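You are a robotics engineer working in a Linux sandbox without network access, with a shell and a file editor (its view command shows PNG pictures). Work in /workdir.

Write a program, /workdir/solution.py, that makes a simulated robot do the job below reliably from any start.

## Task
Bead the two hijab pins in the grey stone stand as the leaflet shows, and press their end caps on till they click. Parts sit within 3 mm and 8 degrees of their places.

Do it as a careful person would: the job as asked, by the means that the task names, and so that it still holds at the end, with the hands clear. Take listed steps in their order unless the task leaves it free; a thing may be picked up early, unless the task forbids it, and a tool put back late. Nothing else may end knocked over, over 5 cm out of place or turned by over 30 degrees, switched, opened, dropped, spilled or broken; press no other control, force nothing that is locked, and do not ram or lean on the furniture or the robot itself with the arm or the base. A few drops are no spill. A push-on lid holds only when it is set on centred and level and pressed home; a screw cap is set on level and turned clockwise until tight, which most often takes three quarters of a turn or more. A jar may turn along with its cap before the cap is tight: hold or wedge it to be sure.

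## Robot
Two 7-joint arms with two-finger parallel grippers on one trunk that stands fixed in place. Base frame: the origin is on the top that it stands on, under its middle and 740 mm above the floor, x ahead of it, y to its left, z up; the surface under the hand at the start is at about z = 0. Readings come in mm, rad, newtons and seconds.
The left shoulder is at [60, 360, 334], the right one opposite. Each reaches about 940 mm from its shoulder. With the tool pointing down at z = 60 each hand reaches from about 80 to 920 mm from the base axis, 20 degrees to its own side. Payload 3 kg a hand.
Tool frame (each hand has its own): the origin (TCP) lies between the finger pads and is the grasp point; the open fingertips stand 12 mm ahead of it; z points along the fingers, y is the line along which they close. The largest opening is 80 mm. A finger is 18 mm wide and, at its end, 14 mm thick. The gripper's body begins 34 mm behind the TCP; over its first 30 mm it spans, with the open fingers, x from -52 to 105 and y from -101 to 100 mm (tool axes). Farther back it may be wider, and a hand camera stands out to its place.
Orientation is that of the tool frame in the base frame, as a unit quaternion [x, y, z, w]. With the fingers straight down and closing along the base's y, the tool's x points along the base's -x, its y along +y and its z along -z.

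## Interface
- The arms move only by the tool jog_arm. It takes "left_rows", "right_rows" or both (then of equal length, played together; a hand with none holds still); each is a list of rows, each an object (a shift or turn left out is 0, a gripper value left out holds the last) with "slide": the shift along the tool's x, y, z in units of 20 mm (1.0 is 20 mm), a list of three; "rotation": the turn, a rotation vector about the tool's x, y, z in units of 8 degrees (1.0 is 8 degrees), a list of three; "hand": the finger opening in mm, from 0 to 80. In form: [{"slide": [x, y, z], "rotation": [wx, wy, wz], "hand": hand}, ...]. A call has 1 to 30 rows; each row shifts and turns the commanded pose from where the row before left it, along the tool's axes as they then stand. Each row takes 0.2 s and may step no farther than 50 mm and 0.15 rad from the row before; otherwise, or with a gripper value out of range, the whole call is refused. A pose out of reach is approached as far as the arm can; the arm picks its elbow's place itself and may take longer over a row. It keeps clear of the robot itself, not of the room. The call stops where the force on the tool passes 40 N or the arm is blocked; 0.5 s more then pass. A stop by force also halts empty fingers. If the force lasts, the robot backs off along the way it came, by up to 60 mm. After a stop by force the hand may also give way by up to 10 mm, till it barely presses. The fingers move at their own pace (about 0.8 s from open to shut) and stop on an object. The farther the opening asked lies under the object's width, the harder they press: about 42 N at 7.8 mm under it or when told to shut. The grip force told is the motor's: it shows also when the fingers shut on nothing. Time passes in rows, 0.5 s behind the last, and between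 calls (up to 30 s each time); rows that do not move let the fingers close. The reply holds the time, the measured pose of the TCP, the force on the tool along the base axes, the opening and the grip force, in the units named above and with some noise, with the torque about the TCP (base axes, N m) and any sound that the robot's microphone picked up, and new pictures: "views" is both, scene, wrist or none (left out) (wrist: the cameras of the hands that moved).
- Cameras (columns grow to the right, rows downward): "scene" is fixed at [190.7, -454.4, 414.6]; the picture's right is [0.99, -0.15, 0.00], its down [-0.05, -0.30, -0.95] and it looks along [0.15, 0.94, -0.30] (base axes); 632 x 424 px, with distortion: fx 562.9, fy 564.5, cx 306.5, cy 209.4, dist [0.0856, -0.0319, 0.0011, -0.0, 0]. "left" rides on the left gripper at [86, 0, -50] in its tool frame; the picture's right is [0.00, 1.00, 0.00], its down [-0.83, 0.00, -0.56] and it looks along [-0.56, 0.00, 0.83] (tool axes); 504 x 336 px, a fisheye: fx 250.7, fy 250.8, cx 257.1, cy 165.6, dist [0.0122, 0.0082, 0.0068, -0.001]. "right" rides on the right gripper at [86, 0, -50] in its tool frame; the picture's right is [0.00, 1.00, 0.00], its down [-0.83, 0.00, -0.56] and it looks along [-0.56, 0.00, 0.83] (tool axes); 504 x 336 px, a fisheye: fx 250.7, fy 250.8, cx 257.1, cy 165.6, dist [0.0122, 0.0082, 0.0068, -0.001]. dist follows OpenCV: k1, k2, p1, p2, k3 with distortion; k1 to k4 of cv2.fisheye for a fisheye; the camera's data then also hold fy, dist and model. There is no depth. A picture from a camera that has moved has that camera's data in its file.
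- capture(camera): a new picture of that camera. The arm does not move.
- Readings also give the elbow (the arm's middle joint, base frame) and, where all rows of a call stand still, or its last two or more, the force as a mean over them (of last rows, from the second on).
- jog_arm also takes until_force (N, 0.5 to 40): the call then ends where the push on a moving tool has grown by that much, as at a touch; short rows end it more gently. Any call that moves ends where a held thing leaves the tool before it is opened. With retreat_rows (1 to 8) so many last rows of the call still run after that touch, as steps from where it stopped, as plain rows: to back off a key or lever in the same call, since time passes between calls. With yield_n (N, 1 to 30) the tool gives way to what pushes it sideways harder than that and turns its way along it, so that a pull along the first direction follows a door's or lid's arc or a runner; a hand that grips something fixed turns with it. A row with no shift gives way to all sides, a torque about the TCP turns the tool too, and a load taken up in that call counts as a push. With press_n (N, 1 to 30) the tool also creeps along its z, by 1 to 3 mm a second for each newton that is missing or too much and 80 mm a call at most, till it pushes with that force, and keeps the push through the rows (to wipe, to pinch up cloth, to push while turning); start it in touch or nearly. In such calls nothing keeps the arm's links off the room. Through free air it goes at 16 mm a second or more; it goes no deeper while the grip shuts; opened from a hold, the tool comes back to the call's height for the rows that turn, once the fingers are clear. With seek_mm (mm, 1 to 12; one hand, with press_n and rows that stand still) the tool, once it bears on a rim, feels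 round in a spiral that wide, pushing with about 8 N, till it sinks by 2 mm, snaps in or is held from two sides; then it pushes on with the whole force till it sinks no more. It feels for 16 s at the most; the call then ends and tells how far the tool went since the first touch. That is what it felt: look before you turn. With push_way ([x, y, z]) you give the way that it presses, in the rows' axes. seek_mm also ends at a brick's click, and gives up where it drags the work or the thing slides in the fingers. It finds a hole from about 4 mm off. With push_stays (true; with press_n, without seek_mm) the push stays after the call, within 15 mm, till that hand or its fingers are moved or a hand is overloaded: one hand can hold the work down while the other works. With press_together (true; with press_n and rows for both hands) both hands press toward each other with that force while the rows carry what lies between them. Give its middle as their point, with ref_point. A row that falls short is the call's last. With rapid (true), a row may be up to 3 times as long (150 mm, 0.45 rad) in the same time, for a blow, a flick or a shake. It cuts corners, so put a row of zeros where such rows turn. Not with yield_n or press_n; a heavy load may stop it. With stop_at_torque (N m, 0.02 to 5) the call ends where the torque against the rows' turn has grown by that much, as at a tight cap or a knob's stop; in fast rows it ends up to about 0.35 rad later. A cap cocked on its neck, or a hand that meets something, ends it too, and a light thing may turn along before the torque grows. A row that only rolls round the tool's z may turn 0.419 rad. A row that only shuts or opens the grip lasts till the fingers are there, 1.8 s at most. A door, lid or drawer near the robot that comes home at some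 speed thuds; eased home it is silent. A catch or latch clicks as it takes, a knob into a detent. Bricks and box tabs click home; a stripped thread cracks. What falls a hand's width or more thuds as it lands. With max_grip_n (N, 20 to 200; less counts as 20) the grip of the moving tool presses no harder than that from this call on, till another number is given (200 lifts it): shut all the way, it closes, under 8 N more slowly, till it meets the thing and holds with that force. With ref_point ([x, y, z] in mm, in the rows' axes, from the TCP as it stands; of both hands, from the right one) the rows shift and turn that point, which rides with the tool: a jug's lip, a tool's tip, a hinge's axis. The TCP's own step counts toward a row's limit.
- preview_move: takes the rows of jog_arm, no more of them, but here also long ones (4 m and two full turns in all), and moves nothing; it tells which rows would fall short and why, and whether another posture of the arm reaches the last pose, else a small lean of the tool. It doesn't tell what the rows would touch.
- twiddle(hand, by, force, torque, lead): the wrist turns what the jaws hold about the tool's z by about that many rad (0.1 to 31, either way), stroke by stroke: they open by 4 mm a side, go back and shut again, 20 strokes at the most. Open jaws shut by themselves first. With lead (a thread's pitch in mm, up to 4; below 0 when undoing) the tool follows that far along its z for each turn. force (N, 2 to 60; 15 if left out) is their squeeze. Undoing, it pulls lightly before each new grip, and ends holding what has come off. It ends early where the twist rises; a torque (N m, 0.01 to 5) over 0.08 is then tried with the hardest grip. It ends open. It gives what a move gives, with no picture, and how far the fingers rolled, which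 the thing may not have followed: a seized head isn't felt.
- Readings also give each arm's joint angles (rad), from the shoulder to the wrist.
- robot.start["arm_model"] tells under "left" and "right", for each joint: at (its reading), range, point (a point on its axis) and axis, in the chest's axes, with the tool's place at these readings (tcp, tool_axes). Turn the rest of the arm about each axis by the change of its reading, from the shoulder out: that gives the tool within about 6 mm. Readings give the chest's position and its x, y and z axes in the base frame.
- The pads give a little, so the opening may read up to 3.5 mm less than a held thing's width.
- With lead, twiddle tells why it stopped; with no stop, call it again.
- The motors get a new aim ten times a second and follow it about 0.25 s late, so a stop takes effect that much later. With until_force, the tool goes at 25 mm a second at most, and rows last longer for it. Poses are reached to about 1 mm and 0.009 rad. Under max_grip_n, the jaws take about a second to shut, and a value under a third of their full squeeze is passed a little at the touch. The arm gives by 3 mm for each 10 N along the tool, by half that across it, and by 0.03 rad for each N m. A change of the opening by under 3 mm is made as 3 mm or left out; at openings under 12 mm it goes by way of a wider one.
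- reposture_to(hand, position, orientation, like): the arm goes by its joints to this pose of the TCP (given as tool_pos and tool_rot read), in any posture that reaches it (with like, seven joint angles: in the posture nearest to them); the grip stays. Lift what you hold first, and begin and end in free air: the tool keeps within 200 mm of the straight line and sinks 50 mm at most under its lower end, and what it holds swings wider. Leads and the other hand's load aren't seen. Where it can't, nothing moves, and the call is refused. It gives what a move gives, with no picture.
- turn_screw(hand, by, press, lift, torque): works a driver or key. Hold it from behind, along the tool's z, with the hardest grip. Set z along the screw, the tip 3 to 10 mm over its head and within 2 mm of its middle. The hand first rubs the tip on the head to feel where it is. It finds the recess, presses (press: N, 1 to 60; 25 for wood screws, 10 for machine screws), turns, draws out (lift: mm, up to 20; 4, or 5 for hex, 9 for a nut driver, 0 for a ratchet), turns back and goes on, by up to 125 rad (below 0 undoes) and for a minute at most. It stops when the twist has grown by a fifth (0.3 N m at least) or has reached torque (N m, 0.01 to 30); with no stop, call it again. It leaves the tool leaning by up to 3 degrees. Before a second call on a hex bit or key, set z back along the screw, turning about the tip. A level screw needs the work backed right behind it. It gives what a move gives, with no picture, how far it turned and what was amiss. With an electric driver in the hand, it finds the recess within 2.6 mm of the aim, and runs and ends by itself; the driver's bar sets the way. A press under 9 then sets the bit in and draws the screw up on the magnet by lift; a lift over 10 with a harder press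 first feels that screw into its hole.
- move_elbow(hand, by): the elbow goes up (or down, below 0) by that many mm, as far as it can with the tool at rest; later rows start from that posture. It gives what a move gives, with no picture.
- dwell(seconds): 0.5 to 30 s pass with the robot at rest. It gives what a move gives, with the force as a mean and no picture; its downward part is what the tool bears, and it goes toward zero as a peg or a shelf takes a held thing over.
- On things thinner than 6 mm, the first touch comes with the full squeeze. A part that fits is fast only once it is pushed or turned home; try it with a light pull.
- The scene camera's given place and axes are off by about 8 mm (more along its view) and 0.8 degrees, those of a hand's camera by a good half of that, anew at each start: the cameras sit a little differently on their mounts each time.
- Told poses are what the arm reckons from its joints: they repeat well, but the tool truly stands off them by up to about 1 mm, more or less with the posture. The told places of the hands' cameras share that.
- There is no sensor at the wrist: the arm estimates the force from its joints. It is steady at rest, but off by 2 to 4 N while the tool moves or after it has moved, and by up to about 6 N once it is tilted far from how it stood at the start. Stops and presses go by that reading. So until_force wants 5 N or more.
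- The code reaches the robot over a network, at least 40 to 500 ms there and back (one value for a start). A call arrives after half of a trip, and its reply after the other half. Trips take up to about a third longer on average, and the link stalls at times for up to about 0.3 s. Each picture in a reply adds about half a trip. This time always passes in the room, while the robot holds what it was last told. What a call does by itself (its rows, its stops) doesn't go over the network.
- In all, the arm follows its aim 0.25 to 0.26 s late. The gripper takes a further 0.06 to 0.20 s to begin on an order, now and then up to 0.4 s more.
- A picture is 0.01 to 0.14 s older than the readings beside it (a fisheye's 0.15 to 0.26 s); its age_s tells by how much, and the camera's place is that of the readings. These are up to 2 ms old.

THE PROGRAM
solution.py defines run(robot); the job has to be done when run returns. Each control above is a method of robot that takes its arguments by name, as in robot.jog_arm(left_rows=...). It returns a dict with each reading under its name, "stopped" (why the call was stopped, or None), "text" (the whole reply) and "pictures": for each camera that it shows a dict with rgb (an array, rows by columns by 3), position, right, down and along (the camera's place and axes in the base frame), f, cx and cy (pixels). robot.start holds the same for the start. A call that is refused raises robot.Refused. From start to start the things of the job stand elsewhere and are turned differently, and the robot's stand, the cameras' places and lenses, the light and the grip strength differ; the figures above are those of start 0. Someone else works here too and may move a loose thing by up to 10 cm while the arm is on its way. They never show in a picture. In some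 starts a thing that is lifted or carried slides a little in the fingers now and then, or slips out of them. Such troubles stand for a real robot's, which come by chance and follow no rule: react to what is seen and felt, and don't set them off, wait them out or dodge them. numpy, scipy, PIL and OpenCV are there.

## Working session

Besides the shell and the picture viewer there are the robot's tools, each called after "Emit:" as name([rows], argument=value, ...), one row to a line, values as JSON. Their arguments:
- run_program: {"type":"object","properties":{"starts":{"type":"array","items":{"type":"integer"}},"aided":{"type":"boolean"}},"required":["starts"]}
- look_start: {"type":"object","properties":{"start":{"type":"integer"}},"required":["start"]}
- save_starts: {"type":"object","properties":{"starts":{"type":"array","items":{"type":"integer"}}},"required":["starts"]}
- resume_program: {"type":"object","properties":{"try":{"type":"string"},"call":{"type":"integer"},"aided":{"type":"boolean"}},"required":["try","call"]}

Start 0 reads:
time_s: 0.0
left_tool_pos: [330.3, 512.1, 351.5]
left_tool_rot: [0.002, 1.0, -0.001, 0.002]
left_wrist_force: [0.0, 0.0, 0.0]
left_ft_torque: [0.0, 0.0, 0.0]
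left_finger_gap: 80.0
left_grasp_force: 0.0
left_joint angles: [-0.499, -0.792, -0.014, 2.717, -0.007, 1.213, -0.51]
left_elbow: [-87.0, 281.0, 615.1]
right_tool_pos: [484.5, 26.0, 304.0]
right_tool_rot: [0.0, 1.0, 0.0, -0.001]
right_wrist_force: [0.0, 0.0, 0.0]
right_ft_torque: [0.0, 0.0, 0.0]
right_finger_gap: 80.0
right_grasp_force: 0.1
right_joint angles: [0.637, 0.103, 0.103, 2.012, -0.01, 1.026, 0.745]
right_elbow: [147.1, -285.0, 639.9]
chest position: [0.1, 0.1, 334.1]
chest axes: [[1.0, -0.0002, 0.0], [0.0002, 1.0, 0.0], [0.0, 0.0, 1.0]]
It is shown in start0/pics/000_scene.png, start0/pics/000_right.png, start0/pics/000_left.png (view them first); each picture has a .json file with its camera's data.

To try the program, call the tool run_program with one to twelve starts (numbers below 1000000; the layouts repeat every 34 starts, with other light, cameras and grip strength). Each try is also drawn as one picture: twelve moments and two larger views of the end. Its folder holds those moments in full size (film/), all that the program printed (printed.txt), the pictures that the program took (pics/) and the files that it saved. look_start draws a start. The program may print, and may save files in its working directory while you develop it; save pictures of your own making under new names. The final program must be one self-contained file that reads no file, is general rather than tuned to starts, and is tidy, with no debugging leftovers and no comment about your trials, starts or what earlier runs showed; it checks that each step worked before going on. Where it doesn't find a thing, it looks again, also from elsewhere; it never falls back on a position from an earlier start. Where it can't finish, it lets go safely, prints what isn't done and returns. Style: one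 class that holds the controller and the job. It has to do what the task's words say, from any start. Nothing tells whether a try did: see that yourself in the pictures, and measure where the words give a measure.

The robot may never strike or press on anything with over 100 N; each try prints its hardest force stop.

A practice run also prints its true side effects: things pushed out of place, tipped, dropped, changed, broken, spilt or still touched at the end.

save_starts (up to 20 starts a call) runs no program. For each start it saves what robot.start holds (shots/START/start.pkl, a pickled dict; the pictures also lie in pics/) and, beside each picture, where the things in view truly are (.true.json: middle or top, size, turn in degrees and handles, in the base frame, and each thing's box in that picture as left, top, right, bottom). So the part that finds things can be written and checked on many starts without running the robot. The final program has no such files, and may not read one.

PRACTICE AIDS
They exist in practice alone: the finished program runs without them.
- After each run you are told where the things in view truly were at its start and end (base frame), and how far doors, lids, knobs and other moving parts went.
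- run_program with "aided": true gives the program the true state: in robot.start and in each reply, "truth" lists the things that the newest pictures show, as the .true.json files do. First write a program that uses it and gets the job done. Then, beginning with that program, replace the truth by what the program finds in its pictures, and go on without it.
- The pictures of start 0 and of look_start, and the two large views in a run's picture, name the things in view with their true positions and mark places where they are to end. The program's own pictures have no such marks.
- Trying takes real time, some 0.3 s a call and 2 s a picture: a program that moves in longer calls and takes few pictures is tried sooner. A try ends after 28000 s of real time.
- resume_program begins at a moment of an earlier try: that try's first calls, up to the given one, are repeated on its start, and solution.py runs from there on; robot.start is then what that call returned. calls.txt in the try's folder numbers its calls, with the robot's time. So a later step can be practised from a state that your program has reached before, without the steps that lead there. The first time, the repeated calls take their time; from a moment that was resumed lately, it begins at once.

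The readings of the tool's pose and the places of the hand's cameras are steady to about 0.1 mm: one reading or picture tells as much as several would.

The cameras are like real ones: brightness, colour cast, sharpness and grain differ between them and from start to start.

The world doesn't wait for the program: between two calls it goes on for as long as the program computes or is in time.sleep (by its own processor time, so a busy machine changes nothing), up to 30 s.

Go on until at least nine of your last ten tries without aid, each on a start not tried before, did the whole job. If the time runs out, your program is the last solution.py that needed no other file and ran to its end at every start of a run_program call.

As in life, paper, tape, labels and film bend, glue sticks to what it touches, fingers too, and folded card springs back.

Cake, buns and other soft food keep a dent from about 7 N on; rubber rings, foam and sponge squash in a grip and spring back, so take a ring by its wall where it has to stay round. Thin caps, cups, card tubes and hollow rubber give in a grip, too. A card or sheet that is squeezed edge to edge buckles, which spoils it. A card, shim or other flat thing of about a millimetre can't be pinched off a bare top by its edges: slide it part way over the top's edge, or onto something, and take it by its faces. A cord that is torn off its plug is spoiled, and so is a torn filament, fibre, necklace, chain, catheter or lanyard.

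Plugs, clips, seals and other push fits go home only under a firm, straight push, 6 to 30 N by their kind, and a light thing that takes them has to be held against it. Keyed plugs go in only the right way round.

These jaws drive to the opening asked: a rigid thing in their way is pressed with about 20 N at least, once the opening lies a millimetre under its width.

```bash
cd /workdir; ls -laR . | head -60; cat start0/pics/*.json; nproc; free -g; python3 -c "import cv2, numpy, scipy; print(cv2.__version__, numpy.__version__, scipy.__version__)"
```

```text
.:
total 16
drwxr-xr-x  4 agent agent 4096 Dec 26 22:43 .
drwxr-xr-x 22 root  root  4096 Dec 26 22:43 ..
drwxr-xr-x  2 agent agent 4096 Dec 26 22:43 pics
drwxr-xr-x  3 agent agent 4096 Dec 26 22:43 start0

./pics:
total 8
drwxr-xr-x 2 agent agent 4096 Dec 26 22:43 .
drwxr-xr-x 4 agent agent 4096 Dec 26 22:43 ..

./start0:
total 12
drwxr-xr-x 3 agent agent 4096 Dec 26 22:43 .
drwxr-xr-x 4 agent agent 4096 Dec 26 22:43 ..
drwxr-xr-x 2 agent agent 4096 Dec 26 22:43 pics

./start0/pics:
total 908
drwxr-xr-x 2 agent agent   4096 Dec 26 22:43 .
drwxr-xr-x 3 agent agent   4096 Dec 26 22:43 ..
-rw-r--r-- 1 agent agent    268 Jan  1  1970 000_left.json
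-rw-r--r-- 1 agent agent 218693 Jan  1  1970 000_left.png
-rw-r--r-- 1 agent agent    266 Jan  1  1970 000_right.json
-rw-r--r-- 1 agent agent 279870 Jan  1  1970 000_right.png
-rw-r--r-- 1 agent agent    271 Jan  1  1970 000_scene.json
-rw-r--r-- 1 agent agent 403912 Jan  1  1970 000_scene.png
{"position": [243.7, 512.5, 402.2], "right": [0.005, 1.0, -0.0018], "down": [0.8247, -0.0031, 0.5656], "along": [0.5656, -0.0043, -0.8247], "f": 250.7, "cx": 257.1, "cy": 165.6, "fy": 250.8, "dist": [0.0122, 0.0082, 0.0068, -0.001], "model": "fisheye", "age_s": 0.192}{"position": [397.7, 26.1, 355.1], "right": [0.0015, 1.0, -0.0004], "down": [0.827, -0.0011, 0.5624], "along": [0.5624, -0.0012, -0.827], "f": 250.7, "cx": 257.1, "cy": 165.6, "fy": 250.8, "dist": [0.0122, 0.0082, 0.0068, -0.001], "model": "fisheye", "age_s": 0.164}{"position": [190.7, -454.4, 414.6], "right": [0.9881, -0.154, 0.0], "down": [-0.0466, -0.2987, -0.9532], "along": [0.1468, 0.9418, -0.3023], "f": 562.9, "cx": 306.5, "cy": 209.4, "fy": 564.5, "dist": [0.0856, -0.0319, 0.0011, -0.0, 0], "model": "radial", "age_s": 0.026}2
               total        used        free      shared  buff/cache   available
Mem:               3           0           3           0           0           3
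Swap:              0           0           0
4.12.0 2.3.5 1.16.1
```

View /workdir/start0/pics/000_scene.png

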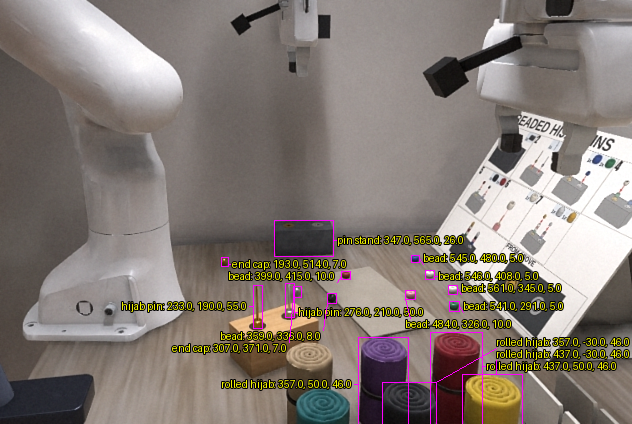

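View /workdir/start0/pics/000_right.png

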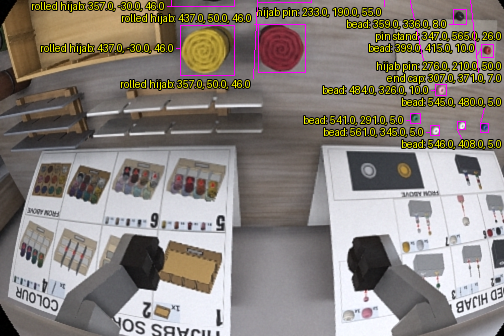

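View /workdir/start0/pics/000_left.png

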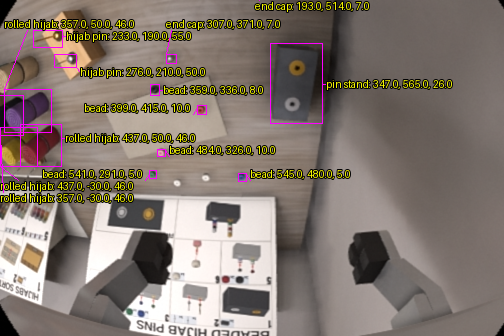

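Emit:
save_starts(starts=[0,1,2,3,4,5,6,7,8,9,10,11,12,13,14,15,16,17,18,19])

```text
shots/0: start.pkl, pics/000_scene.true.json, pics/000_right.true.json, pics/000_left.true.json
shots/1: start.pkl, pics/000_scene.true.json, pics/000_right.true.json, pics/000_left.true.json
shots/2: start.pkl, pics/000_scene.true.json, pics/000_right.true.json, pics/000_left.true.json
shots/3: start.pkl, pics/000_scene.true.json, pics/000_right.true.json, pics/000_left.true.json
shots/4: start.pkl, pics/000_scene.true.json, pics/000_right.true.json, pics/000_left.true.json
shots/5: start.pkl, pics/000_scene.true.json, pics/000_right.true.json, pics/000_left.true.json
shots/6: start.pkl, pics/000_scene.true.json, pics/000_right.true.json, pics/000_left.true.json
shots/7: start.pkl, pics/000_scene.true.json, pics/000_right.true.json, pics/000_left.true.json
shots/8: start.pkl, pics/000_scene.true.json, pics/000_right.true.json, pics/000_left.true.json
shots/9: start.pkl, pics/000_scene.true.json, pics/000_right.true.json, pics/000_left.true.json
shots/10: start.pkl, pics/000_scene.true.json, pics/000_right.true.json, pics/000_left.true.json
shots/11: start.pkl, pics/000_scene.true.json, pics/000_right.true.json, pics/000_left.true.json
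shots/12: start.pkl, pics/000_scene.true.json, pics/000_right.true.json, pics/000_left.true.json
shots/13: start.pkl, pics/000_scene.true.json, pics/000_right.true.json, pics/000_left.true.json
shots/14: start.pkl, pics/000_scene.true.json, pics/000_right.true.json, pics/000_left.true.json
shots/15: start.pkl, pics/000_scene.true.json, pics/000_right.true.json, pics/000_left.true.json
shots/16: start.pkl, pics/000_scene.true.json, pics/000_right.true.json, pics/000_left.true.json
shots/17: start.pkl, pics/000_scene.true.json, pics/000_right.true.json, pics/000_left.true.json
shots/18: start.pkl, pics/000_scene.true.json, pics/000_right.true.json, pics/000_left.true.json
shots/19: start.pkl, pics/000_scene.true.json, pics/000_right.true.json, pics/000_left.true.json
```

Emit:
look_start(start=1)

```text
time_s: 0.0
left_tool_pos: [512.7, 433.3, 263.2]
left_tool_rot: [0.001, 1.0, 0.0, 0.0]
left_wrist_force: [0.0, 0.0, 0.0]
left_ft_torque: [0.0, 0.0, 0.0]
left_finger_gap: 80.0
left_grasp_force: 0.1
left_joint angles: [-0.19, -0.175, 0.03, 2.459, 0.007, 0.857, -0.168]
left_elbow: [87.0, 363.0, 660.1]
right_tool_pos: [555.5, -70.7, 294.4]
right_tool_rot: [0.0, 1.0, 0.0, 0.0]
right_wrist_force: [0.0, 0.0, 0.0]
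right_ft_torque: [0.0, 0.0, 0.0]
right_finger_gap: 80.0
right_grasp_force: 0.0
right_joint angles: [0.457, 0.113, 0.073, 2.026, -0.01, 1.004, 0.536]
right_elbow: [163.2, -303.0, 638.9]
chest position: [-0.1, -0.2, 334.0]
chest axes: [[1.0, -0.0002, 0.0], [0.0002, 1.0, 0.0], [0.0, 0.0, 1.0]]
pictures: runs/002_start1/pics/000_scene.png, runs/002_start1/pics/000_right.png, runs/002_start1/pics/000_left.png
```

```bash
cd /workdir; ls shots/0 shots/0/pics; cat shots/0/pics/000_left.true.json; echo; cat shots/0/pics/000_scene.true.json; python3 -c "
import pickle
d=pickle.load(open('shots/0/start.pkl','rb'))
for k,v in d.items():
    if k=='pictures':
        for c,p in v.items(): print(c,{a:(b if a!='rgb' else b.shape) for a,b in p.items()})
    else: print(k,':',v)
"
```

```text
shots/0:
pics
start.pkl

shots/0/pics:
000_left.json
000_left.png
000_left.true.json
000_right.json
000_right.png
000_right.true.json
000_scene.json
000_scene.png
000_scene.true.json
{"time_s": 0.0, "things": [{"name": "pin stand", "centre": [347.0, 565.0, 26.0], "size": [110.0, 55.0, 52.0], "yaw": -4.0, "tilt": 0, "foot_top_z": [0.0, 52.0], "box": [270, 43, 322, 123]}, {"name": "hijab pin", "centre": [233.0, 190.0, 55.0], "size": [12.0, 11.0, 104.0], "yaw": -65.0, "tilt": 0, "foot_top_z": [3.0, 107.0], "box": [33, 30, 62, 47]}, {"name": "bead", "centre": [541.0, 291.0, 5.0], "size": [15.0, 15.0, 10.0], "yaw": 4.0, "tilt": 0, "foot_top_z": [0.0, 10.0], "box": [149, 170, 156, 178]}, {"name": "bead", "centre": [546.0, 408.0, 5.0], "size": [15.0, 15.0, 10.0], "yaw": -148.0, "tilt": 0, "foot_top_z": [0.0, 10.0]}, {"name": "bead", "centre": [399.0, 415.0, 10.0], "size": [15.0, 15.0, 10.0], "yaw": -40.0, "tilt": 0, "foot_top_z": [5.0, 15.0], "box": [197, 105, 206, 114]}, {"name": "bead", "centre": [561.0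, 345.0, 5.0], "size": [15.0, 15.0, 10.0], "yaw": -157.0, "tilt": 0, "foot_top_z": [0.0, 10.0]}, {"name": "hijab pin", "centre": [276.0, 210.0, 50.0], "size": [12.0, 11.0, 94.0], "yaw": -65.0, "tilt": 0, "foot_top_z": [3.0, 97.0], "box": [54, 54, 76, 67]}, {"name": "bead", "centre": [545.0, 480.0, 5.0], "size": [15.0, 15.0, 10.0], "yaw": -164.0, "tilt": 0, "foot_top_z": [0.0, 10.0], "box": [238, 173, 246, 181]}, {"name": "bead", "centre": [484.0, 326.0, 10.0], "size": [15.0, 15.0, 10.0], "yaw": 94.0, "tilt": 0, "foot_top_z": [5.0, 15.0], "box": [157, 149, 165, 156]}, {"name": "bead", "centre": [359.0, 336.0, 8.0], "size": [15.0, 15.0, 10.0], "yaw": -108.0, "tilt": 41, "foot_top_z": [-2.0, 19.0], "box": [150, 84, 159, 95]}, {"name": "end cap", "centre": [193.0, 514.0, 7.0], "size": [13.0, 13.0, 14.0], "yaw": 74.0, "tilt": 0, "foot_top_z": [0.0, 14.0], "box": [255, -24, 264, -14]}, {"name": "end cap", "centre": [307.0, 371.0, 7.0], "size": [13.0, 13.0, 14.0], "yaw": 167.0, "tilt": 0, "foot_top_z": [0.0, 14.0], "box": [166, 54, 176, 63]}, {"name": "rolled hijab", "centre": [437.0, 50.0, 46.0], "size": [48.0, 48.0, 92.0], "yaw": -115.0, "tilt": 0, "foot_top_z": [0.0, 92.0], "box": [20, 124, 61, 166]}, {"name": "rolled hijab", "centre": [437.0, -30.0, 46.0], "size": [48.0, 48.0, 92.0], "yaw": 44.0, "tilt": 0, "foot_top_z": [0.0, 92.0], "box": [0, 127, 37, 166]}, {"name": "rolled hijab", "centre": [357.0, 50.0, 46.0], "size": [48.0, 48.0, 92.0], "yaw": 178.0, "tilt": 0, "foot_top_z": [0.0, 92.0], "box": [4, 89, 51, 132]}, {"name": "rolled hijab", "centre": [357.0, -30.0, 46.0], "size": [48.0, 48.0, 92.0], "yaw": -23.0, "tilt": 0, "foot_top_z": [0.0, 92.0], "box": [-16, 95, 23, 135]}]}
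{"time_s": 0.0, "things": [{"name": "pin stand", "centre": [347.0, 565.0, 26.0], "size": [110.0, 55.0, 52.0], "yaw": -4.0, "tilt": 0, "foot_top_z": [0.0, 52.0], "box": [274, 220, 333, 256]}, {"name": "hijab pin", "centre": [233.0, 190.0, 55.0], "size": [12.0, 11.0, 104.0], "yaw": -65.0, "tilt": 0, "foot_top_z": [3.0, 107.0], "box": [253, 285, 262, 328]}, {"name": "bead", "centre": [541.0, 291.0, 5.0], "size": [15.0, 15.0, 10.0], "yaw": 4.0, "tilt": 0, "foot_top_z": [0.0, 10.0], "box": [449, 301, 459, 311]}, {"name": "bead", "centre": [546.0, 408.0, 5.0], "size": [15.0, 15.0, 10.0], "yaw": -148.0, "tilt": 0, "foot_top_z": [0.0, 10.0], "box": [425, 270, 434, 279]}, {"name": "bead", "centre": [399.0, 415.0, 10.0], "size": [15.0, 15.0, 10.0], "yaw": -40.0, "tilt": 0, "foot_top_z": [5.0, 15.0], "box": [341, 271, 350, 279]}, {"name": "bead", "centre": [561.0, 345.0, 5.0], "size": [15.0, 15.0, 10.0], "yaw": -157.0, "tilt": 0, "foot_top_z": [0.0, 10.0], "box": [448, 285, 457, 294]}, {"name": "hijab pin", "centre": [276.0, 210.0, 50.0], "size": [12.0, 11.0, 94.0], "yaw": -65.0, "tilt": 0, "foot_top_z": [3.0, 97.0], "box": [285, 283, 294, 317]}, {"name": "bead", "centre": [545.0, 480.0, 5.0], "size": [15.0, 15.0, 10.0], "yaw": -164.0, "tilt": 0, "foot_top_z": [0.0, 10.0], "box": [411, 255, 419, 262]}, {"name": "bead", "centre": [484.0, 326.0, 10.0], "size": [15.0, 15.0, 10.0], "yaw": 94.0, "tilt": 0, "foot_top_z": [5.0, 15.0], "box": [405, 290, 415, 299]}, {"name": "bead", "centre": [359.0, 336.0, 8.0], "size": [15.0, 15.0, 10.0], "yaw": -108.0, "tilt": 41, "foot_top_z": [-2.0, 19.0], "box": [327, 293, 336, 303]}, {"name": "end cap", "centre": [193.0, 514.0, 7.0], "size": [13.0, 13.0, 14.0], "yaw": 74.0, "tilt": 0, "foot_top_z": [0.0, 14.0], "box": [221, 257, 228, 266]}, {"name":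 "end cap", "centre": [307.0, 371.0, 7.0], "size": [13.0, 13.0, 14.0], "yaw": 167.0, "tilt": 0, "foot_top_z": [0.0, 14.0], "box": [293, 286, 301, 297]}, {"name": "rolled hijab", "centre": [437.0, 50.0, 46.0], "size": [48.0, 48.0, 92.0], "yaw": -115.0, "tilt": 0, "foot_top_z": [0.0, 92.0], "box": [430, 332, 482, 427]}, {"name": "rolled hijab", "centre": [437.0, -30.0, 46.0], "size": [48.0, 48.0, 92.0], "yaw": 44.0, "tilt": 0, "foot_top_z": [0.0, 92.0], "box": [462, 374, 522, 428]}, {"name": "rolled hijab", "centre": [357.0, 50.0, 46.0], "size": [48.0, 48.0, 92.0], "yaw": 178.0, "tilt": 0, "foot_top_z": [0.0, 92.0], "box": [358, 337, 408, 426]}, {"name": "rolled hijab", "centre": [357.0, -30.0, 46.0], "size": [48.0, 48.0, 92.0], "yaw": -23.0, "tilt": 0, "foot_top_z": [0.0, 92.0], "box": [382, 382, 436, 427]}]}stopped : None
text : time_s: 0.0
left_tool_pos: [330.3, 512.1, 351.5]
left_tool_rot: [0.002, 1.0, -0.001, 0.002]
left_wrist_force: [0.0, 0.0, 0.0]
left_ft_torque: [0.0, 0.0, 0.0]
left_finger_gap: 80.0
left_grasp_force: 0.0
left_joint angles: [-0.499, -0.792, -0.014, 2.717, -0.007, 1.213, -0.51]
left_elbow: [-87.0, 281.0, 615.1]
right_tool_pos: [484.5, 26.0, 304.0]
right_tool_rot: [0.0, 1.0, 0.0, -0.001]
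right_wrist_force: [0.0, 0.0, 0.0]
right_ft_torque: [0.0, 0.0, 0.0]
right_finger_gap: 80.0
right_grasp_force: 0.1
right_joint angles: [0.637, 0.103, 0.103, 2.012, -0.01, 1.026, 0.745]
right_elbow: [147.1, -285.0, 639.9]
chest position: [0.1, 0.1, 334.1]
chest axes: [[1.0, -0.0002, 0.0], [0.0002, 1.0, 0.0], [0.0, 0.0, 1.0]]
time_s : 0.0
left_tool_pos : [330.3, 512.1, 351.5]
left_tool_rot : [0.002, 1.0, -0.001, 0.002]
left_wrist_force : [0.0, 0.0, 0.0]
left_ft_torque : [0.0, 0.0, 0.0]
left_finger_gap : 80.0
left_grasp_force : 0.0
left_joint angles : [-0.499, -0.792, -0.014, 2.717, -0.007, 1.213, -0.51]
left_elbow : [-87.0, 281.0, 615.1]
right_tool_pos : [484.5, 26.0, 304.0]
right_tool_rot : [0.0, 1.0, 0.0, -0.001]
right_wrist_force : [0.0, 0.0, 0.0]
right_ft_torque : [0.0, 0.0, 0.0]
right_finger_gap : 80.0
right_grasp_force : 0.1
right_joint angles : [0.637, 0.103, 0.103, 2.012, -0.01, 1.026, 0.745]
right_elbow : [147.1, -285.0, 639.9]
chest position : [0.1, 0.1, 334.1]
chest axes : [[1.0, -0.0002, 0.0], [0.0002, 1.0, 0.0], [0.0, 0.0, 1.0]]
scene {'position': array([ 190.7, -454.4,  414.6]), 'right': array([ 0.9881, -0.154 ,  0.    ]), 'down': array([-0.0466, -0.2987, -0.9532]), 'along': array([ 0.1468,  0.9418, -0.3023]), 'f': 562.9, 'cx': 306.5, 'cy': 209.4, 'fy': 564.5, 'dist': array([ 0.0856, -0.0319,  0.0011, -0.    ,  0.    ]), 'model': 'radial', 'age_s': 0.026, 'rgb': (424, 632, 3)}
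right {'position': array([397.7,  26.1, 355.1]), 'right': array([ 1.5e-03,  1.0e+00, -4.0e-04]), 'down': array([ 0.827 , -0.0011,  0.5624]), 'along': array([ 0.5624, -0.0012, -0.827 ]), 'f': 250.7, 'cx': 257.1, 'cy': 165.6, 'fy': 250.8, 'dist': array([ 0.0122,  0.0082,  0.0068, -0.001 ]), 'model': 'fisheye', 'age_s': 0.164, 'rgb': (336, 504, 3)}
left {'position': array([243.7, 512.5, 402.2]), 'right': array([ 0.005 ,  1.    , -0.0018]), 'down': array([ 0.8247, -0.0031,  0.5656]), 'along': array([ 0.5656, -0.0043, -0.8247]), 'f': 250.7, 'cx': 257.1, 'cy': 165.6, 'fy': 250.8, 'dist': array([ 0.0122,  0.0082,  0.0068, -0.001 ]), 'model': 'fisheye', 'age_s': 0.192, 'rgb': (336, 504, 3)}
arm_model : {'left': {'at': [-0.49934, -0.7922, -0.01326, 2.71818, -0.00768, 1.21353, -0.50981], 'range': [[-2.86234, 2.86234], [-1.72788, 1.72788], [-2.86234, 2.86234], [0.10472, 3.03687], [-2.86234, 2.86234], [-0.57596, 3.12414], [-3.64774, 2.07694]], 'point': [[60.0, 360.0, 0.0], [60.0, 360.0, 0.0], [-137.5, 252.3, 221.9], [-87.2, 281.0, 280.7], [252.6, 469.8, 224.5], [252.6, 469.8, 224.5], [329.9, 512.3, 117.7]], 'axis': [[0.0, 0.0, -1.0], [-0.4788, 0.8779, 0.0], [0.625, 0.3409, -0.7023], [-0.4869, 0.8734, -0.0094], [-0.8205, -0.4537, 0.3478], [-0.4846, 0.8747, -0.0023], [-0.0029, 0.001, 1.0]], 'slides': [False, False, False, False, False, False, False], 'tcp': [330.2, 512.3, 17.7], 'tool_axes': [[-1.0, 0.0038, -0.0029], [0.0038, 1.0, -0.001], [0.0029, -0.001, -1.0]]}, 'right': {'at': [0.63774, 0.10367, 0.10297, 2.01289, -0.01117, 1.02608, 0.74578], 'range': [[-2.86234, 2.86234], [-1.72788, 1.72788], [-2.86234, 2.86234], [0.10472, 3.03687], [-2.86234, 2.86234], [-0.57596, 3.12414], [-3.64774, 2.07694]], 'point': [[60.0, -360.0, 0.0], [60.0, -360.0, 0.0], [86.3, -340.5, 314.3], [146.8, -285.1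, 305.8], [419.9, -33.9, 177.2], [419.9, -33.9, 177.2], [484.4, 25.9, 70.2]], 'axis': [[0.0, 0.0, 1.0], [-0.5953, 0.8035, 0.0], [0.0832, 0.0616, 0.9946], [-0.6743, 0.7384, 0.0106], [0.6276, 0.5806, -0.5186], [-0.6786, 0.7345, 0.0012], [-0.0011, 0.0005, -1.0]], 'slides': [False, False, False, False, False, False, False], 'tcp': [484.3, 26.0, -29.8], 'tool_axes': [[-1.0, 0.0, 0.0011], [0.0, 1.0, 0.0005], [-0.0011, 0.0005, -1.0]]}}
```

Emit:
save_starts(starts=[20,21,22,23,24,25,26,27,28,29,30,31,32,33,34,35,68,69])

```text
shots/20: start.pkl, pics/000_scene.true.json, pics/000_right.true.json, pics/000_left.true.json
shots/21: start.pkl, pics/000_scene.true.json, pics/000_right.true.json, pics/000_left.true.json
shots/22: start.pkl, pics/000_scene.true.json, pics/000_right.true.json, pics/000_left.true.json
shots/23: start.pkl, pics/000_scene.true.json, pics/000_right.true.json, pics/000_left.true.json
shots/24: start.pkl, pics/000_scene.true.json, pics/000_right.true.json, pics/000_left.true.json
shots/25: start.pkl, pics/000_scene.true.json, pics/000_right.true.json, pics/000_left.true.json
shots/26: start.pkl, pics/000_scene.true.json, pics/000_right.true.json, pics/000_left.true.json
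shots/27: start.pkl, pics/000_scene.true.json, pics/000_right.true.json, pics/000_left.true.json
shots/28: start.pkl, pics/000_scene.true.json, pics/000_right.true.json, pics/000_left.true.json
shots/29: start.pkl, pics/000_scene.true.json, pics/000_right.true.json, pics/000_left.true.json
shots/30: start.pkl, pics/000_scene.true.json, pics/000_right.true.json, pics/000_left.true.json
shots/31: start.pkl, pics/000_scene.true.json, pics/000_right.true.json, pics/000_left.true.json
shots/32: start.pkl, pics/000_scene.true.json, pics/000_right.true.json, pics/000_left.true.json
shots/33: start.pkl, pics/000_scene.true.json, pics/000_right.true.json, pics/000_left.true.json
shots/34: start.pkl, pics/000_scene.true.json, pics/000_right.true.json, pics/000_left.true.json
shots/35: start.pkl, pics/000_scene.true.json, pics/000_right.true.json, pics/000_left.true.json
shots/68: start.pkl, pics/000_scene.true.json, pics/000_right.true.json, pics/000_left.true.json
shots/69: start.pkl, pics/000_scene.true.json, pics/000_right.true.json, pics/000_left.true.json
```

```bash
cd /workdir; mkdir -p tools out; cat > tools/mont.py <<'E'
import sys, numpy as np, cv2
def mont(imgs, cols, scale=1.0, labels=None):
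    ims=[cv2.resize(i,None,fx=scale,fy=scale,interpolation=cv2.INTER_CUBIC if scale>1 else cv2.INTER_AREA) for i in imgs]
    h=max(i.shape[0] for i in ims); w=max(i.shape[1] for i in ims)
    rows=(len(ims)+cols-1)//cols
    o=np.zeros((rows*h,cols*w,3),np.uint8)
    for k,i in enumerate(ims):
        r,c=divmod(k,cols); o[r*h:r*h+i.shape[0],c*w:c*w+i.shape[1]]=i
        if labels: cv2.putText(o,str(labels[k]),(c*w+4,r*h+16),0,0.55,(0,255,255),2)
    return o
if __name__=='__main__':
    out,cols,scale=sys.argv[1],int(sys.argv[2]),float(sys.argv[3])
    fs=sys.argv[4:]
    cv2.imwrite(out,mont([cv2.imread(f) for f in fs],cols,scale,[f.split('/')[-3][:12]+' '+f.split('/')[-1][:-4] if f.count('/')>1 else f for f in fs]))
E
python3 tools/mont.py out/m1.png 3 1 $(for i in 0 1 2 3 4 5 6 7 8; do echo shots/$i/pics/000_scene.png; done)
python3 - <<'E'
import json,pickle
for s in list(range(36))+[68,69]:
    T={}
    for c in ('scene','left','right'):
        for t in json.load(open(f'shots/{s}/pics/000_{c}.true.json'))['things']:
            T[(t['name'],tuple(t['centre']))]=t
    d=pickle.load(open(f'shots/{s}/start.pkl','rb'))
    print('==',s,'L',d['left_tool_pos'],'R',d['right_tool_pos'],'scene',d['pictures']['scene']['position'])
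    for n in sorted(set(k[0] for k in T)):
        if n=='rolled hijab': continue
        print('  ',n,' '.join('(%d,%d,%d|y%d t%d%s)'%(*t['centre'],t['yaw'],t['tilt'],' L%d'%t['size'][2] if n=='hijab pin' else '') for k,t in T.items() if k[0]==n))
E
```

```text
== 0 L [330.3, 512.1, 351.5] R [484.5, 26.0, 304.0] scene [ 190.7 -454.4  414.6]
   bead (541,291,5|y4 t0) (546,408,5|y-148 t0) (399,415,10|y-40 t0) (561,345,5|y-157 t0) (545,480,5|y-164 t0) (484,326,10|y94 t0) (359,336,8|y-108 t41)
   end cap (193,514,7|y74 t0) (307,371,7|y167 t0)
   hijab pin (233,190,55|y-65 t0 L104) (276,210,50|y-65 t0 L94)
   pin stand (347,565,26|y-4 t0)
== 1 L [512.7, 433.3, 263.2] R [555.5, -70.7, 294.4] scene [-104.3 -178.4  821.4]
   bead (476,132,10|y148 t0) (410,35,5|y-61 t0) (517,171,5|y-91 t0) (351,354,5|y-161 t0) (387,206,10|y41 t0) (475,386,5|y-154 t0) (467,30,5|y-5 t0)
   end cap (341,436,7|y-93 t0) (400,451,7|y136 t0)
   hijab pin (260,94,55|y-106 t0 L104) (307,81,50|y-106 t0 L94)
   leaflet (639,299,133|y-90 t0)
   long divider (494,-195,35|y-90 t0) (459,-195,35|y-90 t0)
   pin stand (269,246,26|y-44 t0)
== 2 L [466.5, 483.3, 338.6] R [556.8, 63.0, 276.4] scene [-179.1 -250.6  608.4]
   bead (418,401,5|y-48 t0) (509,310,10|y-152 t0) (527,382,10|y157 t0) (512,484,5|y-56 t0) (312,382,5|y172 t0) (388,513,5|y-61 t0) (392,276,5|y-172 t0)
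   end cap (343,341,7|y-74 t0) (330,468,7|y-103 t0)
   hijab pin (254,131,55|y-65 t0 L104) (298,151,50|y-65 t0 L94)
   leaflet (677,251,133|y-85 t0)
   pin stand (238,266,26|y-78 t0)
== 3 L [288.4, 390.3, 367.6] R [540.9, 60.9, 322.0] scene [ -92.2 -286.4  648.2]
   bead (278,74,5|y124 t0) (448,67,5|y119 t0) (462,371,10|y134 t0) (510,132,5|y-60 t0) (396,204,10|y-85 t0) (475,267,10|y112 t0) (421,434,5|y-173 t0)
   end cap (279,470,7|y108 t0) (336,463,7|y-66 t0)
   hijab pin (249,190,55|y-98 t0 L104) (296,184,50|y-98 t0 L94)
   leaflet (643,276,133|y-89 t0)
   pin stand (244,347,26|y-27 t0)
== 4 L [367.7, 496.7, 303.5] R [528.3, 101.7, 267.2] scene [-27.4 -61.3 837.8]
   bead (402,307,5|y43 t0) (324,520,5|y-133 t0) (546,145,5|y-153 t0) (462,145,5|y23 t0) (509,206,10|y-99 t0) (366,477,5|y-35 t0) (558,463,5|y130 t0)
   end cap (178,407,7|y-100 t0) (338,359,7|y-135 t0)
   hijab pin (318,205,55|y-84 t0 L104) (366,210,50|y-84 t0 L94)
   pin stand (232,305,26|y-162 t0)
   wooden block (342,208,25|y6 t0)
== 5 L [313.1, 464.5, 337.4] R [557.3, 51.8, 337.9] scene [-114.9 -188.6  706.8]
   bead (540,454,5|y-34 t0) (381,318,5|y6 t0) (343,98,5|y-22 t0) (481,277,10|y178 t0) (241,145,5|y113 t0) (262,242,5|y-102 t0) (522,136,5|y92 t0)
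   end cap (205,484,7|y-17 t0) (389,239,7|y65 t0)
   hijab pin (318,160,55|y-80 t0 L104) (365,168,50|y-80 t0 L94)
   long divider (544,-145,35|y-90 t0)
   pin stand (262,346,26|y167 t0)
== 6 L [408.7, 540.4, 367.0] R [475.1, 96.0, 362.0] scene [-124.8 -202.4  710.5]
   bead (465,366,10|y97 t0) (502,295,10|y59 t0) (450,567,5|y106 t0) (322,343,5|y96 t0) (411,192,5|y24 t0) (503,429,10|y-138 t0) (225,569,5|y-100 t0)
   end cap (315,440,7|y113 t0) (396,476,7|y-63 t0)
   hijab pin (265,274,55|y-113 t0 L104) (309,256,50|y-113 t0 L94)
   pin stand (225,424,26|y128 t0)
== 7 L [428.3, 476.4, 367.0] R [622.2, 39.8, 317.1] scene [-150.6 -247.8  600.6]
   bead (542,262,10|y-45 t0) (448,193,10|y105 t0) (305,345,5|y52 t0) (389,366,5|y140 t0) (499,110,5|y59 t0) (155,259,5|y-31 t0) (505,270,10|y88 t0)
   end cap (156,431,7|y-58 t0) (380,299,7|y20 t0)
   hijab pin (263,205,55|y-78 t0 L104) (310,215,50|y-78 t0 L94)
   long divider (544,-145,35|y-90 t0) (509,-145,35|y-90 t0)
   pin stand (435,461,26|y-177 t0)
== 8 L [330.6, 452.1, 326.0] R [484.5, 33.0, 349.2] scene [  21.4 -172.8  874.2]
   bead (275,420,5|y-96 t0) (212,105,5|y100 t0) (525,247,10|y-108 t0) (542,122,5|y136 t0) (314,340,5|y-139 t0) (538,181,10|y-81 t0) (397,423,5|y-81 t0)
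   end cap (214,458,7|y105 t0) (442,389,7|y178 t0)
   hijab pin (204,215,55|y-108 t0 L104) (249,200,50|y-108 t0 L94)
   pin stand (215,334,26|y-76 t0)
== 9 L [338.2, 446.3, 302.9] R [551.4, 97.7, 285.3] scene [-168.3 -205.   833.5]
   bead (465,397,5|y31 t0) (199,277,5|y-31 t0) (332,290,5|y-154 t0) (518,233,5|y-159 t0) (263,277,5|y63 t0) (415,57,5|y62 t0) (264,195,5|y131 t0)
   bead board (437,240,3|y-90 t0)
   end cap (316,408,7|y27 t0) (234,326,7|y-55 t0)
   hijab pin (246,90,55|y-84 t0 L104) (293,95,50|y-84 t0 L94)
   leaflet (641,270,133|y-90 t0)
   pin stand (70,147,26|y-117 t0)
== 10 L [328.4, 453.4, 360.0] R [596.8, 9.5, 299.3] scene [  12.6 -121.3  856.5]
   bead (380,345,5|y16 t0) (473,156,5|y73 t0) (508,209,10|y-165 t0) (426,482,5|y15 t0) (388,226,5|y-126 t0) (415,433,5|y13 t0) (349,459,5|y27 t0)
   end cap (209,356,7|y154 t0) (472,459,7|y-176 t0)
   hijab pin (292,133,55|y-71 t0 L104) (338,149,50|y-71 t0 L94)
   long divider (544,-145,35|y-90 t0) (509,-145,35|y-90 t0)
   pin stand (294,292,26|y164 t0)
== 11 L [461.7, 499.4, 366.9] R [522.4, 6.7, 278.0] scene [  14.6 -266.7  792.6]
   bead (354,520,5|y147 t0) (437,315,10|y95 t0) (371,442,5|y127 t0) (513,186,5|y100 t0) (430,554,5|y50 t0) (497,299,10|y61 t0) (313,457,5|y133 t0)
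   divider holder (527,-45,9|y-90 t0)
   end cap (374,483,7|y178 t0)
   hijab pin (213,283,55|y-100 t0 L104) (260,275,50|y-100 t0 L94)
   long divider (509,-45,35|y-90 t0) (544,-45,35|y-90 t0)
   pin stand (307,361,26|y180 t0)
== 12 L [321.5, 458.7, 357.7] R [616.1, 57.9, 284.9] scene [-128.6 -275.   601.6]
   bead (491,448,10|y102 t0) (408,165,5|y-47 t0) (487,199,5|y-172 t0) (474,263,10|y74 t0) (442,440,10|y106 t0) (525,422,10|y-31 t0) (526,529,5|y141 t0)
   end cap (463,546,7|y-143 t0) (390,562,7|y-121 t0)
   hijab pin (333,308,55|y-85 t0 L104) (380,312,50|y-85 t0 L94)
   long divider (544,-95,35|y-90 t0) (509,-95,35|y-90 t0)
   pin stand (267,425,26|y33 t0)
== 13 L [440.0, 469.8, 366.9] R [525.5, 68.7, 336.0] scene [ -63.1 -187.3  685.6]
   bead (551,217,10|y-78 t0) (295,413,5|y95 t0) (486,343,10|y168 t0) (526,350,8|y51 t40) (325,508,5|y-29 t0) (579,275,8|y-41 t27) (448,462,5|y147 t0)
   end cap (199,360,7|y37 t0) (368,449,7|y107 t0)
   hijab pin (320,124,55|y-59 t0 L104) (361,149,50|y-59 t0 L94)
   pin stand (334,291,26|y-157 t0)
== 14 L [315.7, 462.3, 344.9] R [601.2, 91.2, 270.6] scene [ -63.3 -119.9  782. ]
   bead (560,452,5|y86 t0) (555,129,10|y-95 t0) (396,426,5|y12 t0) (379,274,5|y-72 t0) (370,391,5|y-98 t0) (349,104,5|y48 t0) (400,328,5|y131 t0)
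   bead board (502,219,3|y-92 t0)
   end cap (160,386,7|y7 t0) (412,377,7|y-83 t0)
   hijab pin (327,175,55|y-82 t0 L104) (375,182,50|y-82 t0 L94)
   leaflet (700,320,133|y-89 t0)
   pin stand (286,320,26|y51 t0)
== 15 L [414.1, 476.7, 330.8] R [566.2, 69.0, 310.1] scene [169.4 167.5 989.7]
   bead (379,424,5|y139 t0) (401,372,5|y99 t0) (392,304,5|y89 t0) (524,447,5|y42 t0) (563,272,5|y47 t0) (287,268,5|y120 t0) (339,186,5|y-112 t0)
   end cap (373,480,7|y160 t0) (322,358,7|y131 t0)
   hijab pin (186,233,55|y-90 t0 L104) (234,233,50|y-90 t0 L94)
   leaflet (689,278,133|y-91 t0)
   pin stand (365,78,26|y-178 t0)
== 16 L [349.2, 477.7, 335.4] R [579.9, 97.3, 312.4] scene [  -0.9 -212.2  755.8]
   bead (359,128,5|y13 t0) (494,205,10|y13 t0) (299,457,5|y-96 t0) (566,335,5|y-80 t0) (496,70,5|y171 t0) (544,212,10|y-84 t0) (536,131,5|y-88 t0)
   end cap (202,360,7|y-175 t0) (420,465,7|y-29 t0)
   hijab pin (216,154,55|y-79 t0 L104) (263,163,50|y-79 t0 L94)
   leaflet (696,250,133|y-91 t0)
   pin stand (268,277,26|y139 t0)
== 17 L [324.8, 423.2, 367.2] R [553.5, 84.9, 283.7] scene [ -78.7 -255.6  665.1]
   bead (289,174,5|y-117 t0) (362,423,5|y-46 t0) (188,231,5|y-39 t0) (455,155,10|y134 t0) (326,187,5|y-1 t0) (423,67,5|y-121 t0) (500,103,5|y-99 t0)
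   bead board (440,238,3|y-91 t0)
   end cap (281,349,7|y115 t0) (415,414,7|y-176 t0)
   hijab pin (235,95,55|y-88 t0 L104) (283,97,50|y-88 t0 L94)
   leaflet (636,196,133|y-92 t0)
   pin stand (277,276,26|y-157 t0)
== 18 L [347.1, 438.9, 343.4] R [549.3, 107.5, 336.7] scene [-194.7 -274.7  671.2]
   bead (358,186,5|y129 t0) (432,464,5|y72 t0) (464,409,5|y-79 t0) (316,52,5|y45 t0) (291,324,5|y-80 t0) (411,271,10|y95 t0) (364,428,5|y-18 t0)
   bead board (450,232,3|y-83 t0)
   end cap (195,314,7|y-128 t0) (308,376,7|y69 t0)
   hijab pin (253,123,55|y-86 t0 L104) (301,126,50|y-86 t0 L94)
   leaflet (644,258,133|y-90 t0)
   pin stand (143,202,26|y144 t0)
== 19 L [376.8, 414.6, 303.4] R [545.2, 42.5, 273.9] scene [174.5  -2.9 936.3]
   bead (155,440,5|y-14 t0) (321,395,5|y4 t0) (388,470,5|y-17 t0) (463,309,10|y-122 t0) (511,183,5|y76 t0) (363,406,5|y-33 t0) (512,233,5|y65 t0)
   bead board (423,201,3|y-85 t0)
   end cap (167,369,7|y-56 t0) (411,405,7|y-68 t0)
   hijab pin (216,118,55|y-53 t0 L104) (254,147,50|y-53 t0 L94)
   leaflet (640,260,133|y-88 t0)
   pin stand (253,336,26|y172 t0)
== 20 L [430.1, 481.3, 367.1] R [514.8, 21.0, 298.1] scene [  52.5 -175.7  795.1]
   bead (409,425,10|y-169 t0) (477,382,10|y-12 t0) (428,163,5|y86 t0) (502,122,5|y-120 t0) (350,391,5|y-175 t0) (491,178,5|y64 t0) (358,293,5|y-116 t0)
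   end cap (370,536,7|y146 t0) (509,515,7|y8 t0)
   hijab pin (285,146,55|y-66 t0 L104) (329,165,50|y-66 t0 L94)
   long divider (509,-145,35|y-90 t0)
   pin stand (280,381,26|y-101 t0)
== 21 L [279.4, 396.6, 366.6] R [623.4, 37.8, 267.6] scene [ -93.2 -153.9  787.6]
   bead (398,66,5|y11 t0) (526,362,10|y-75 t0) (375,162,5|y-171 t0) (538,194,10|y-70 t0) (472,409,5|y-58 t0) (570,267,5|y36 t0) (427,354,10|y-87 t0)
   end cap (315,253,7|y7 t0) (312,318,7|y103 t0)
   hijab pin (203,153,55|y-67 t0 L104) (247,172,50|y-67 t0 L94)
   leaflet (691,270,133|y-90 t0)
   long divider (544,-195,35|y-90 t0)
   pin stand (303,420,26|y-81 t0)
== 22 L [322.7, 457.3, 302.6] R [513.8, 45.0, 359.7] scene [ -87.5 -172.6  721. ]
   bead (469,135,10|y138 t0) (477,261,10|y-158 t0) (440,398,5|y-86 t0) (326,255,5|y-168 t0) (412,337,5|y111 t0) (378,411,5|y-17 t0) (534,415,5|y106 t0)
   end cap (181,502,7|y8 t0) (390,461,7|y24 t0)
   hijab pin (223,276,55|y-128 t0 L104) (261,246,50|y-128 t0 L94)
   pin stand (259,395,26|y131 t0)
   wooden block (242,261,25|y-38 t0)
== 23 L [311.1, 423.3, 367.2] R [512.0, 91.3, 294.8] scene [ -25.3 -167.8  719.2]
   bead (555,102,5|y-135 t0) (408,361,5|y-138 t0) (262,399,5|y143 t0) (518,396,5|y-165 t0) (518,158,10|y141 t0) (448,296,10|y150 t0) (434,77,5|y-116 t0)
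   bead board (487,240,3|y-90 t0)
   end cap (185,266,7|y-61 t0) (302,422,7|y-125 t0)
   hijab pin (295,216,55|y-120 t0 L104) (336,192,50|y-120 t0 L94)
   leaflet (697,278,133|y-90 t0)
   pin stand (466,443,26|y-91 t0)
== 24 L [287.4, 428.7, 331.4] R [594.3, 34.0, 283.5] scene [-188.9 -235.7  645.9]
   bead (353,119,5|y75 t0) (571,320,5|y-170 t0) (424,475,5|y-128 t0) (365,486,5|y-63 t0) (327,449,5|y155 t0) (478,117,5|y63 t0) (241,141,5|y66 t0)
   end cap (248,492,7|y-107 t0) (259,403,7|y-124 t0)
   hijab pin (314,201,55|y-92 t0 L104) (362,200,50|y-92 t0 L94)
   long divider (544,-145,35|y-90 t0) (509,-145,35|y-90 t0)
   pin stand (311,283,26|y8 t0)
== 25 L [432.3, 428.3, 366.1] R [484.3, 28.6, 259.4] scene [ -62.1 -344.2  634.9]
   bead (512,429,5|y64 t0) (518,75,5|y16 t0) (536,379,5|y-85 t0) (479,184,10|y134 t0) (369,152,5|y-172 t0) (480,146,10|y-85 t0) (418,82,5|y138 t0)
   end cap (182,264,7|y110 t0) (392,209,7|y66 t0)
   hijab pin (240,133,55|y-81 t0 L104) (288,141,50|y-81 t0 L94)
   pin stand (262,250,26|y99 t0)
== 26 L [451.0, 498.4, 342.9] R [531.0, 22.7, 294.6] scene [ -63.4 -297.2  698.8]
   bead (386,480,5|y21 t0) (414,145,5|y-98 t0) (509,186,5|y25 t0) (473,150,5|y136 t0) (514,316,5|y145 t0) (344,236,5|y-142 t0) (327,439,5|y-88 t0)
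   end cap (135,503,7|y-85 t0) (286,531,7|y109 t0)
   hijab pin (223,331,55|y-100 t0 L104) (270,323,50|y-100 t0 L94)
   long divider (494,-95,35|y-90 t0) (459,-95,35|y-90 t0)
   pin stand (232,430,26|y-155 t0)
== 27 L [428.0, 474.3, 367.2] R [483.7, 36.0, 284.3] scene [ -77.2 -244.3  705.5]
   bead (489,394,10|y172 t0) (510,256,5|y172 t0) (509,333,5|y35 t0) (463,144,5|y-124 t0) (510,120,5|y-38 t0) (333,395,5|y-103 t0) (285,92,5|y-60 t0)
   end cap (294,444,7|y-135 t0) (440,511,7|y-62 t0)
   hijab pin (242,183,55|y-72 t0 L104) (287,198,50|y-72 t0 L94)
   long divider (494,-145,35|y-90 t0)
   pin stand (263,320,26|y-152 t0)
== 28 L [352.3, 435.3, 350.9] R [552.6, 86.8, 322.3] scene [ -34.4 -291.8  687.6]
   bead (264,320,5|y-125 t0) (286,432,5|y-60 t0) (510,194,5|y6 t0) (323,283,5|y18 t0) (314,180,5|y134 t0) (447,105,5|y76 t0) (353,469,5|y-61 t0)
   bead board (437,240,3|y-90 t0)
   end cap (137,272,7|y147 t0) (237,383,7|y25 t0)
   hijab pin (186,183,55|y-89 t0 L104) (234,183,50|y-89 t0 L94)
   leaflet (638,244,133|y-88 t0)
   pin stand (309,33,26|y176 t0)
== 29 L [384.5, 406.6, 274.5] R [572.2, 45.2, 356.4] scene [  22.7 -231.6  766.2]
   bead (562,247,5|y27 t0) (372,117,5|y107 t0) (472,426,5|y8 t0) (504,126,10|y80 t0) (439,299,10|y-91 t0) (459,61,5|y-12 t0) (522,412,5|y85 t0)
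   bead board (478,220,3|y-94 t0)
   end cap (210,323,7|y-45 t0) (507,467,7|y-79 t0)
   hijab pin (242,200,55|y-93 t0 L104) (290,198,50|y-93 t0 L94)
   leaflet (690,245,133|y-92 t0)
   pin stand (345,380,26|y118 t0)
   wooden block (266,199,25|y-3 t0)
== 30 L [376.2, 415.4, 295.2] R [478.4, 80.1, 366.4] scene [-112.3 -299.4  625.4]
   bead (454,250,10|y-111 t0) (349,70,5|y-57 t0) (359,374,10|y26 t0) (387,140,5|y-92 t0) (286,49,5|y88 t0) (95,225,5|y-150 t0) (475,122,5|y-37 t0)
   bead board (408,340,3|y-92 t0)
   end cap (293,461,7|y-75 t0) (317,410,7|y-55 t0)
   hijab pin (259,131,55|y-88 t0 L104) (307,132,50|y-88 t0 L94)
   leaflet (616,213,133|y-91 t0)
   pin stand (241,264,26|y26 t0)
== 31 L [266.0, 406.0, 354.4] R [547.4, 28.0, 324.2] scene [  14.9 -151.2  854.7]
   bead (232,262,5|y1 t0) (416,95,5|y71 t0) (336,295,5|y169 t0) (270,82,5|y52 t0) (260,119,5|y168 t0) (272,436,5|y-101 t0) (405,356,8|y27 t27)
   end cap (337,345,7|y161 t0) (410,409,7|y65 t0)
   hijab pin (268,194,55|y-77 t0 L104) (315,204,50|y-77 t0 L94)
   leaflet (624,226,133|y-85 t0)
   long divider (494,-195,35|y-90 t0)
   pin stand (244,331,26|y17 t0)
== 32 L [329.9, 468.5, 325.3] R [555.3, 70.7, 339.9] scene [ -84.  -139.3  746.2]
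   bead (426,485,5|y-150 t0) (343,323,5|y-41 t0) (473,337,10|y-176 t0) (508,186,10|y32 t0) (374,429,5|y13 t0) (464,466,5|y46 t0) (548,210,10|y53 t0)
   end cap (327,452,7|y50 t0) (289,379,7|y-34 t0)
   hijab pin (248,213,55|y-77 t0 L104) (295,224,50|y-77 t0 L94)
   leaflet (690,274,133|y-90 t0)
   pin stand (286,94,26|y-171 t0)
== 33 L [307.6, 375.1, 362.0] R [550.2, 103.8, 292.0] scene [ -78.9 -271.9  717.7]
   bead (323,17,5|y170 t0) (320,496,5|y17 t0) (508,206,5|y128 t0) (432,118,7|y9 t90) (331,326,5|y144 t0) (348,64,5|y120 t0) (360,412,5|y-20 t0)
   bead board (437,240,3|y-90 t0)
   end cap (236,408,7|y-25 t0) (236,345,7|y54 t0)
   hijab pin (233,125,55|y-71 t0 L104) (278,140,50|y-71 t0 L94)
   leaflet (642,298,133|y-91 t0)
   pin stand (208,270,26|y22 t0)
== 34 L [444.3, 509.8, 366.8] R [523.2, 13.7, 332.3] scene [ 164.6 -474.3  427.4]
   bead (541,291,5|y4 t0) (546,408,5|y-148 t0) (399,415,10|y-40 t0) (561,345,5|y-157 t0) (545,480,5|y-164 t0) (484,326,10|y94 t0) (359,336,8|y-108 t41)
   end cap (193,514,7|y74 t0) (307,371,7|y167 t0)
   hijab pin (233,190,55|y-65 t0 L104) (276,210,50|y-65 t0 L94)
   long divider (509,-95,35|y-90 t0) (544,-95,35|y-90 t0)
   pin stand (347,565,26|y-4 t0)
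== 35 L [531.6, 440.1, 348.2] R [485.0, -2.4, 329.9] scene [  76.8 -200.5  847.5]
   bead (476,132,10|y148 t0) (410,35,5|y-61 t0) (517,171,5|y-91 t0) (351,354,5|y-161 t0) (387,206,10|y41 t0) (475,386,5|y-154 t0) (467,30,5|y-5 t0)
   end cap (341,436,7|y-93 t0) (400,451,7|y136 t0)
   hijab pin (260,94,55|y-106 t0 L104) (307,81,50|y-106 t0 L94)
   leaflet (639,299,133|y-90 t0)
   pin stand (269,246,26|y-44 t0)
== 68 L [465.0, 513.5, 366.7] R [582.4, 94.7, 280.0] scene [-158.2 -312.8  328.6]
   bead (541,291,5|y4 t0) (546,408,5|y-148 t0) (399,415,10|y-40 t0) (561,345,5|y-157 t0) (545,480,5|y-164 t0) (484,326,10|y94 t0) (359,336,8|y-108 t41)
   end cap (193,514,7|y74 t0) (307,371,7|y167 t0)
   hijab pin (233,190,55|y-65 t0 L104) (276,210,50|y-65 t0 L94)
   long divider (544,-95,35|y-90 t0) (509,-95,35|y-90 t0)
   pin stand (347,565,26|y-4 t0)
== 69 L [401.8, 393.1, 363.8] R [606.9, 24.2, 340.7] scene [ -54.5 -256.3  750.4]
   bead (476,132,10|y148 t0) (410,35,5|y-61 t0) (517,171,5|y-91 t0) (351,354,5|y-161 t0) (387,206,10|y41 t0) (475,386,5|y-154 t0) (467,30,5|y-5 t0)
   bead board (437,240,3|y-90 t0)
   end cap (341,436,7|y-93 t0) (400,451,7|y136 t0)
   hijab pin (260,94,55|y-106 t0 L104) (307,81,50|y-106 t0 L94)
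   leaflet (639,299,133|y-90 t0)
   long divider (494,-195,35|y-90 t0)
   pin stand (269,246,26|y-44 t0)
```

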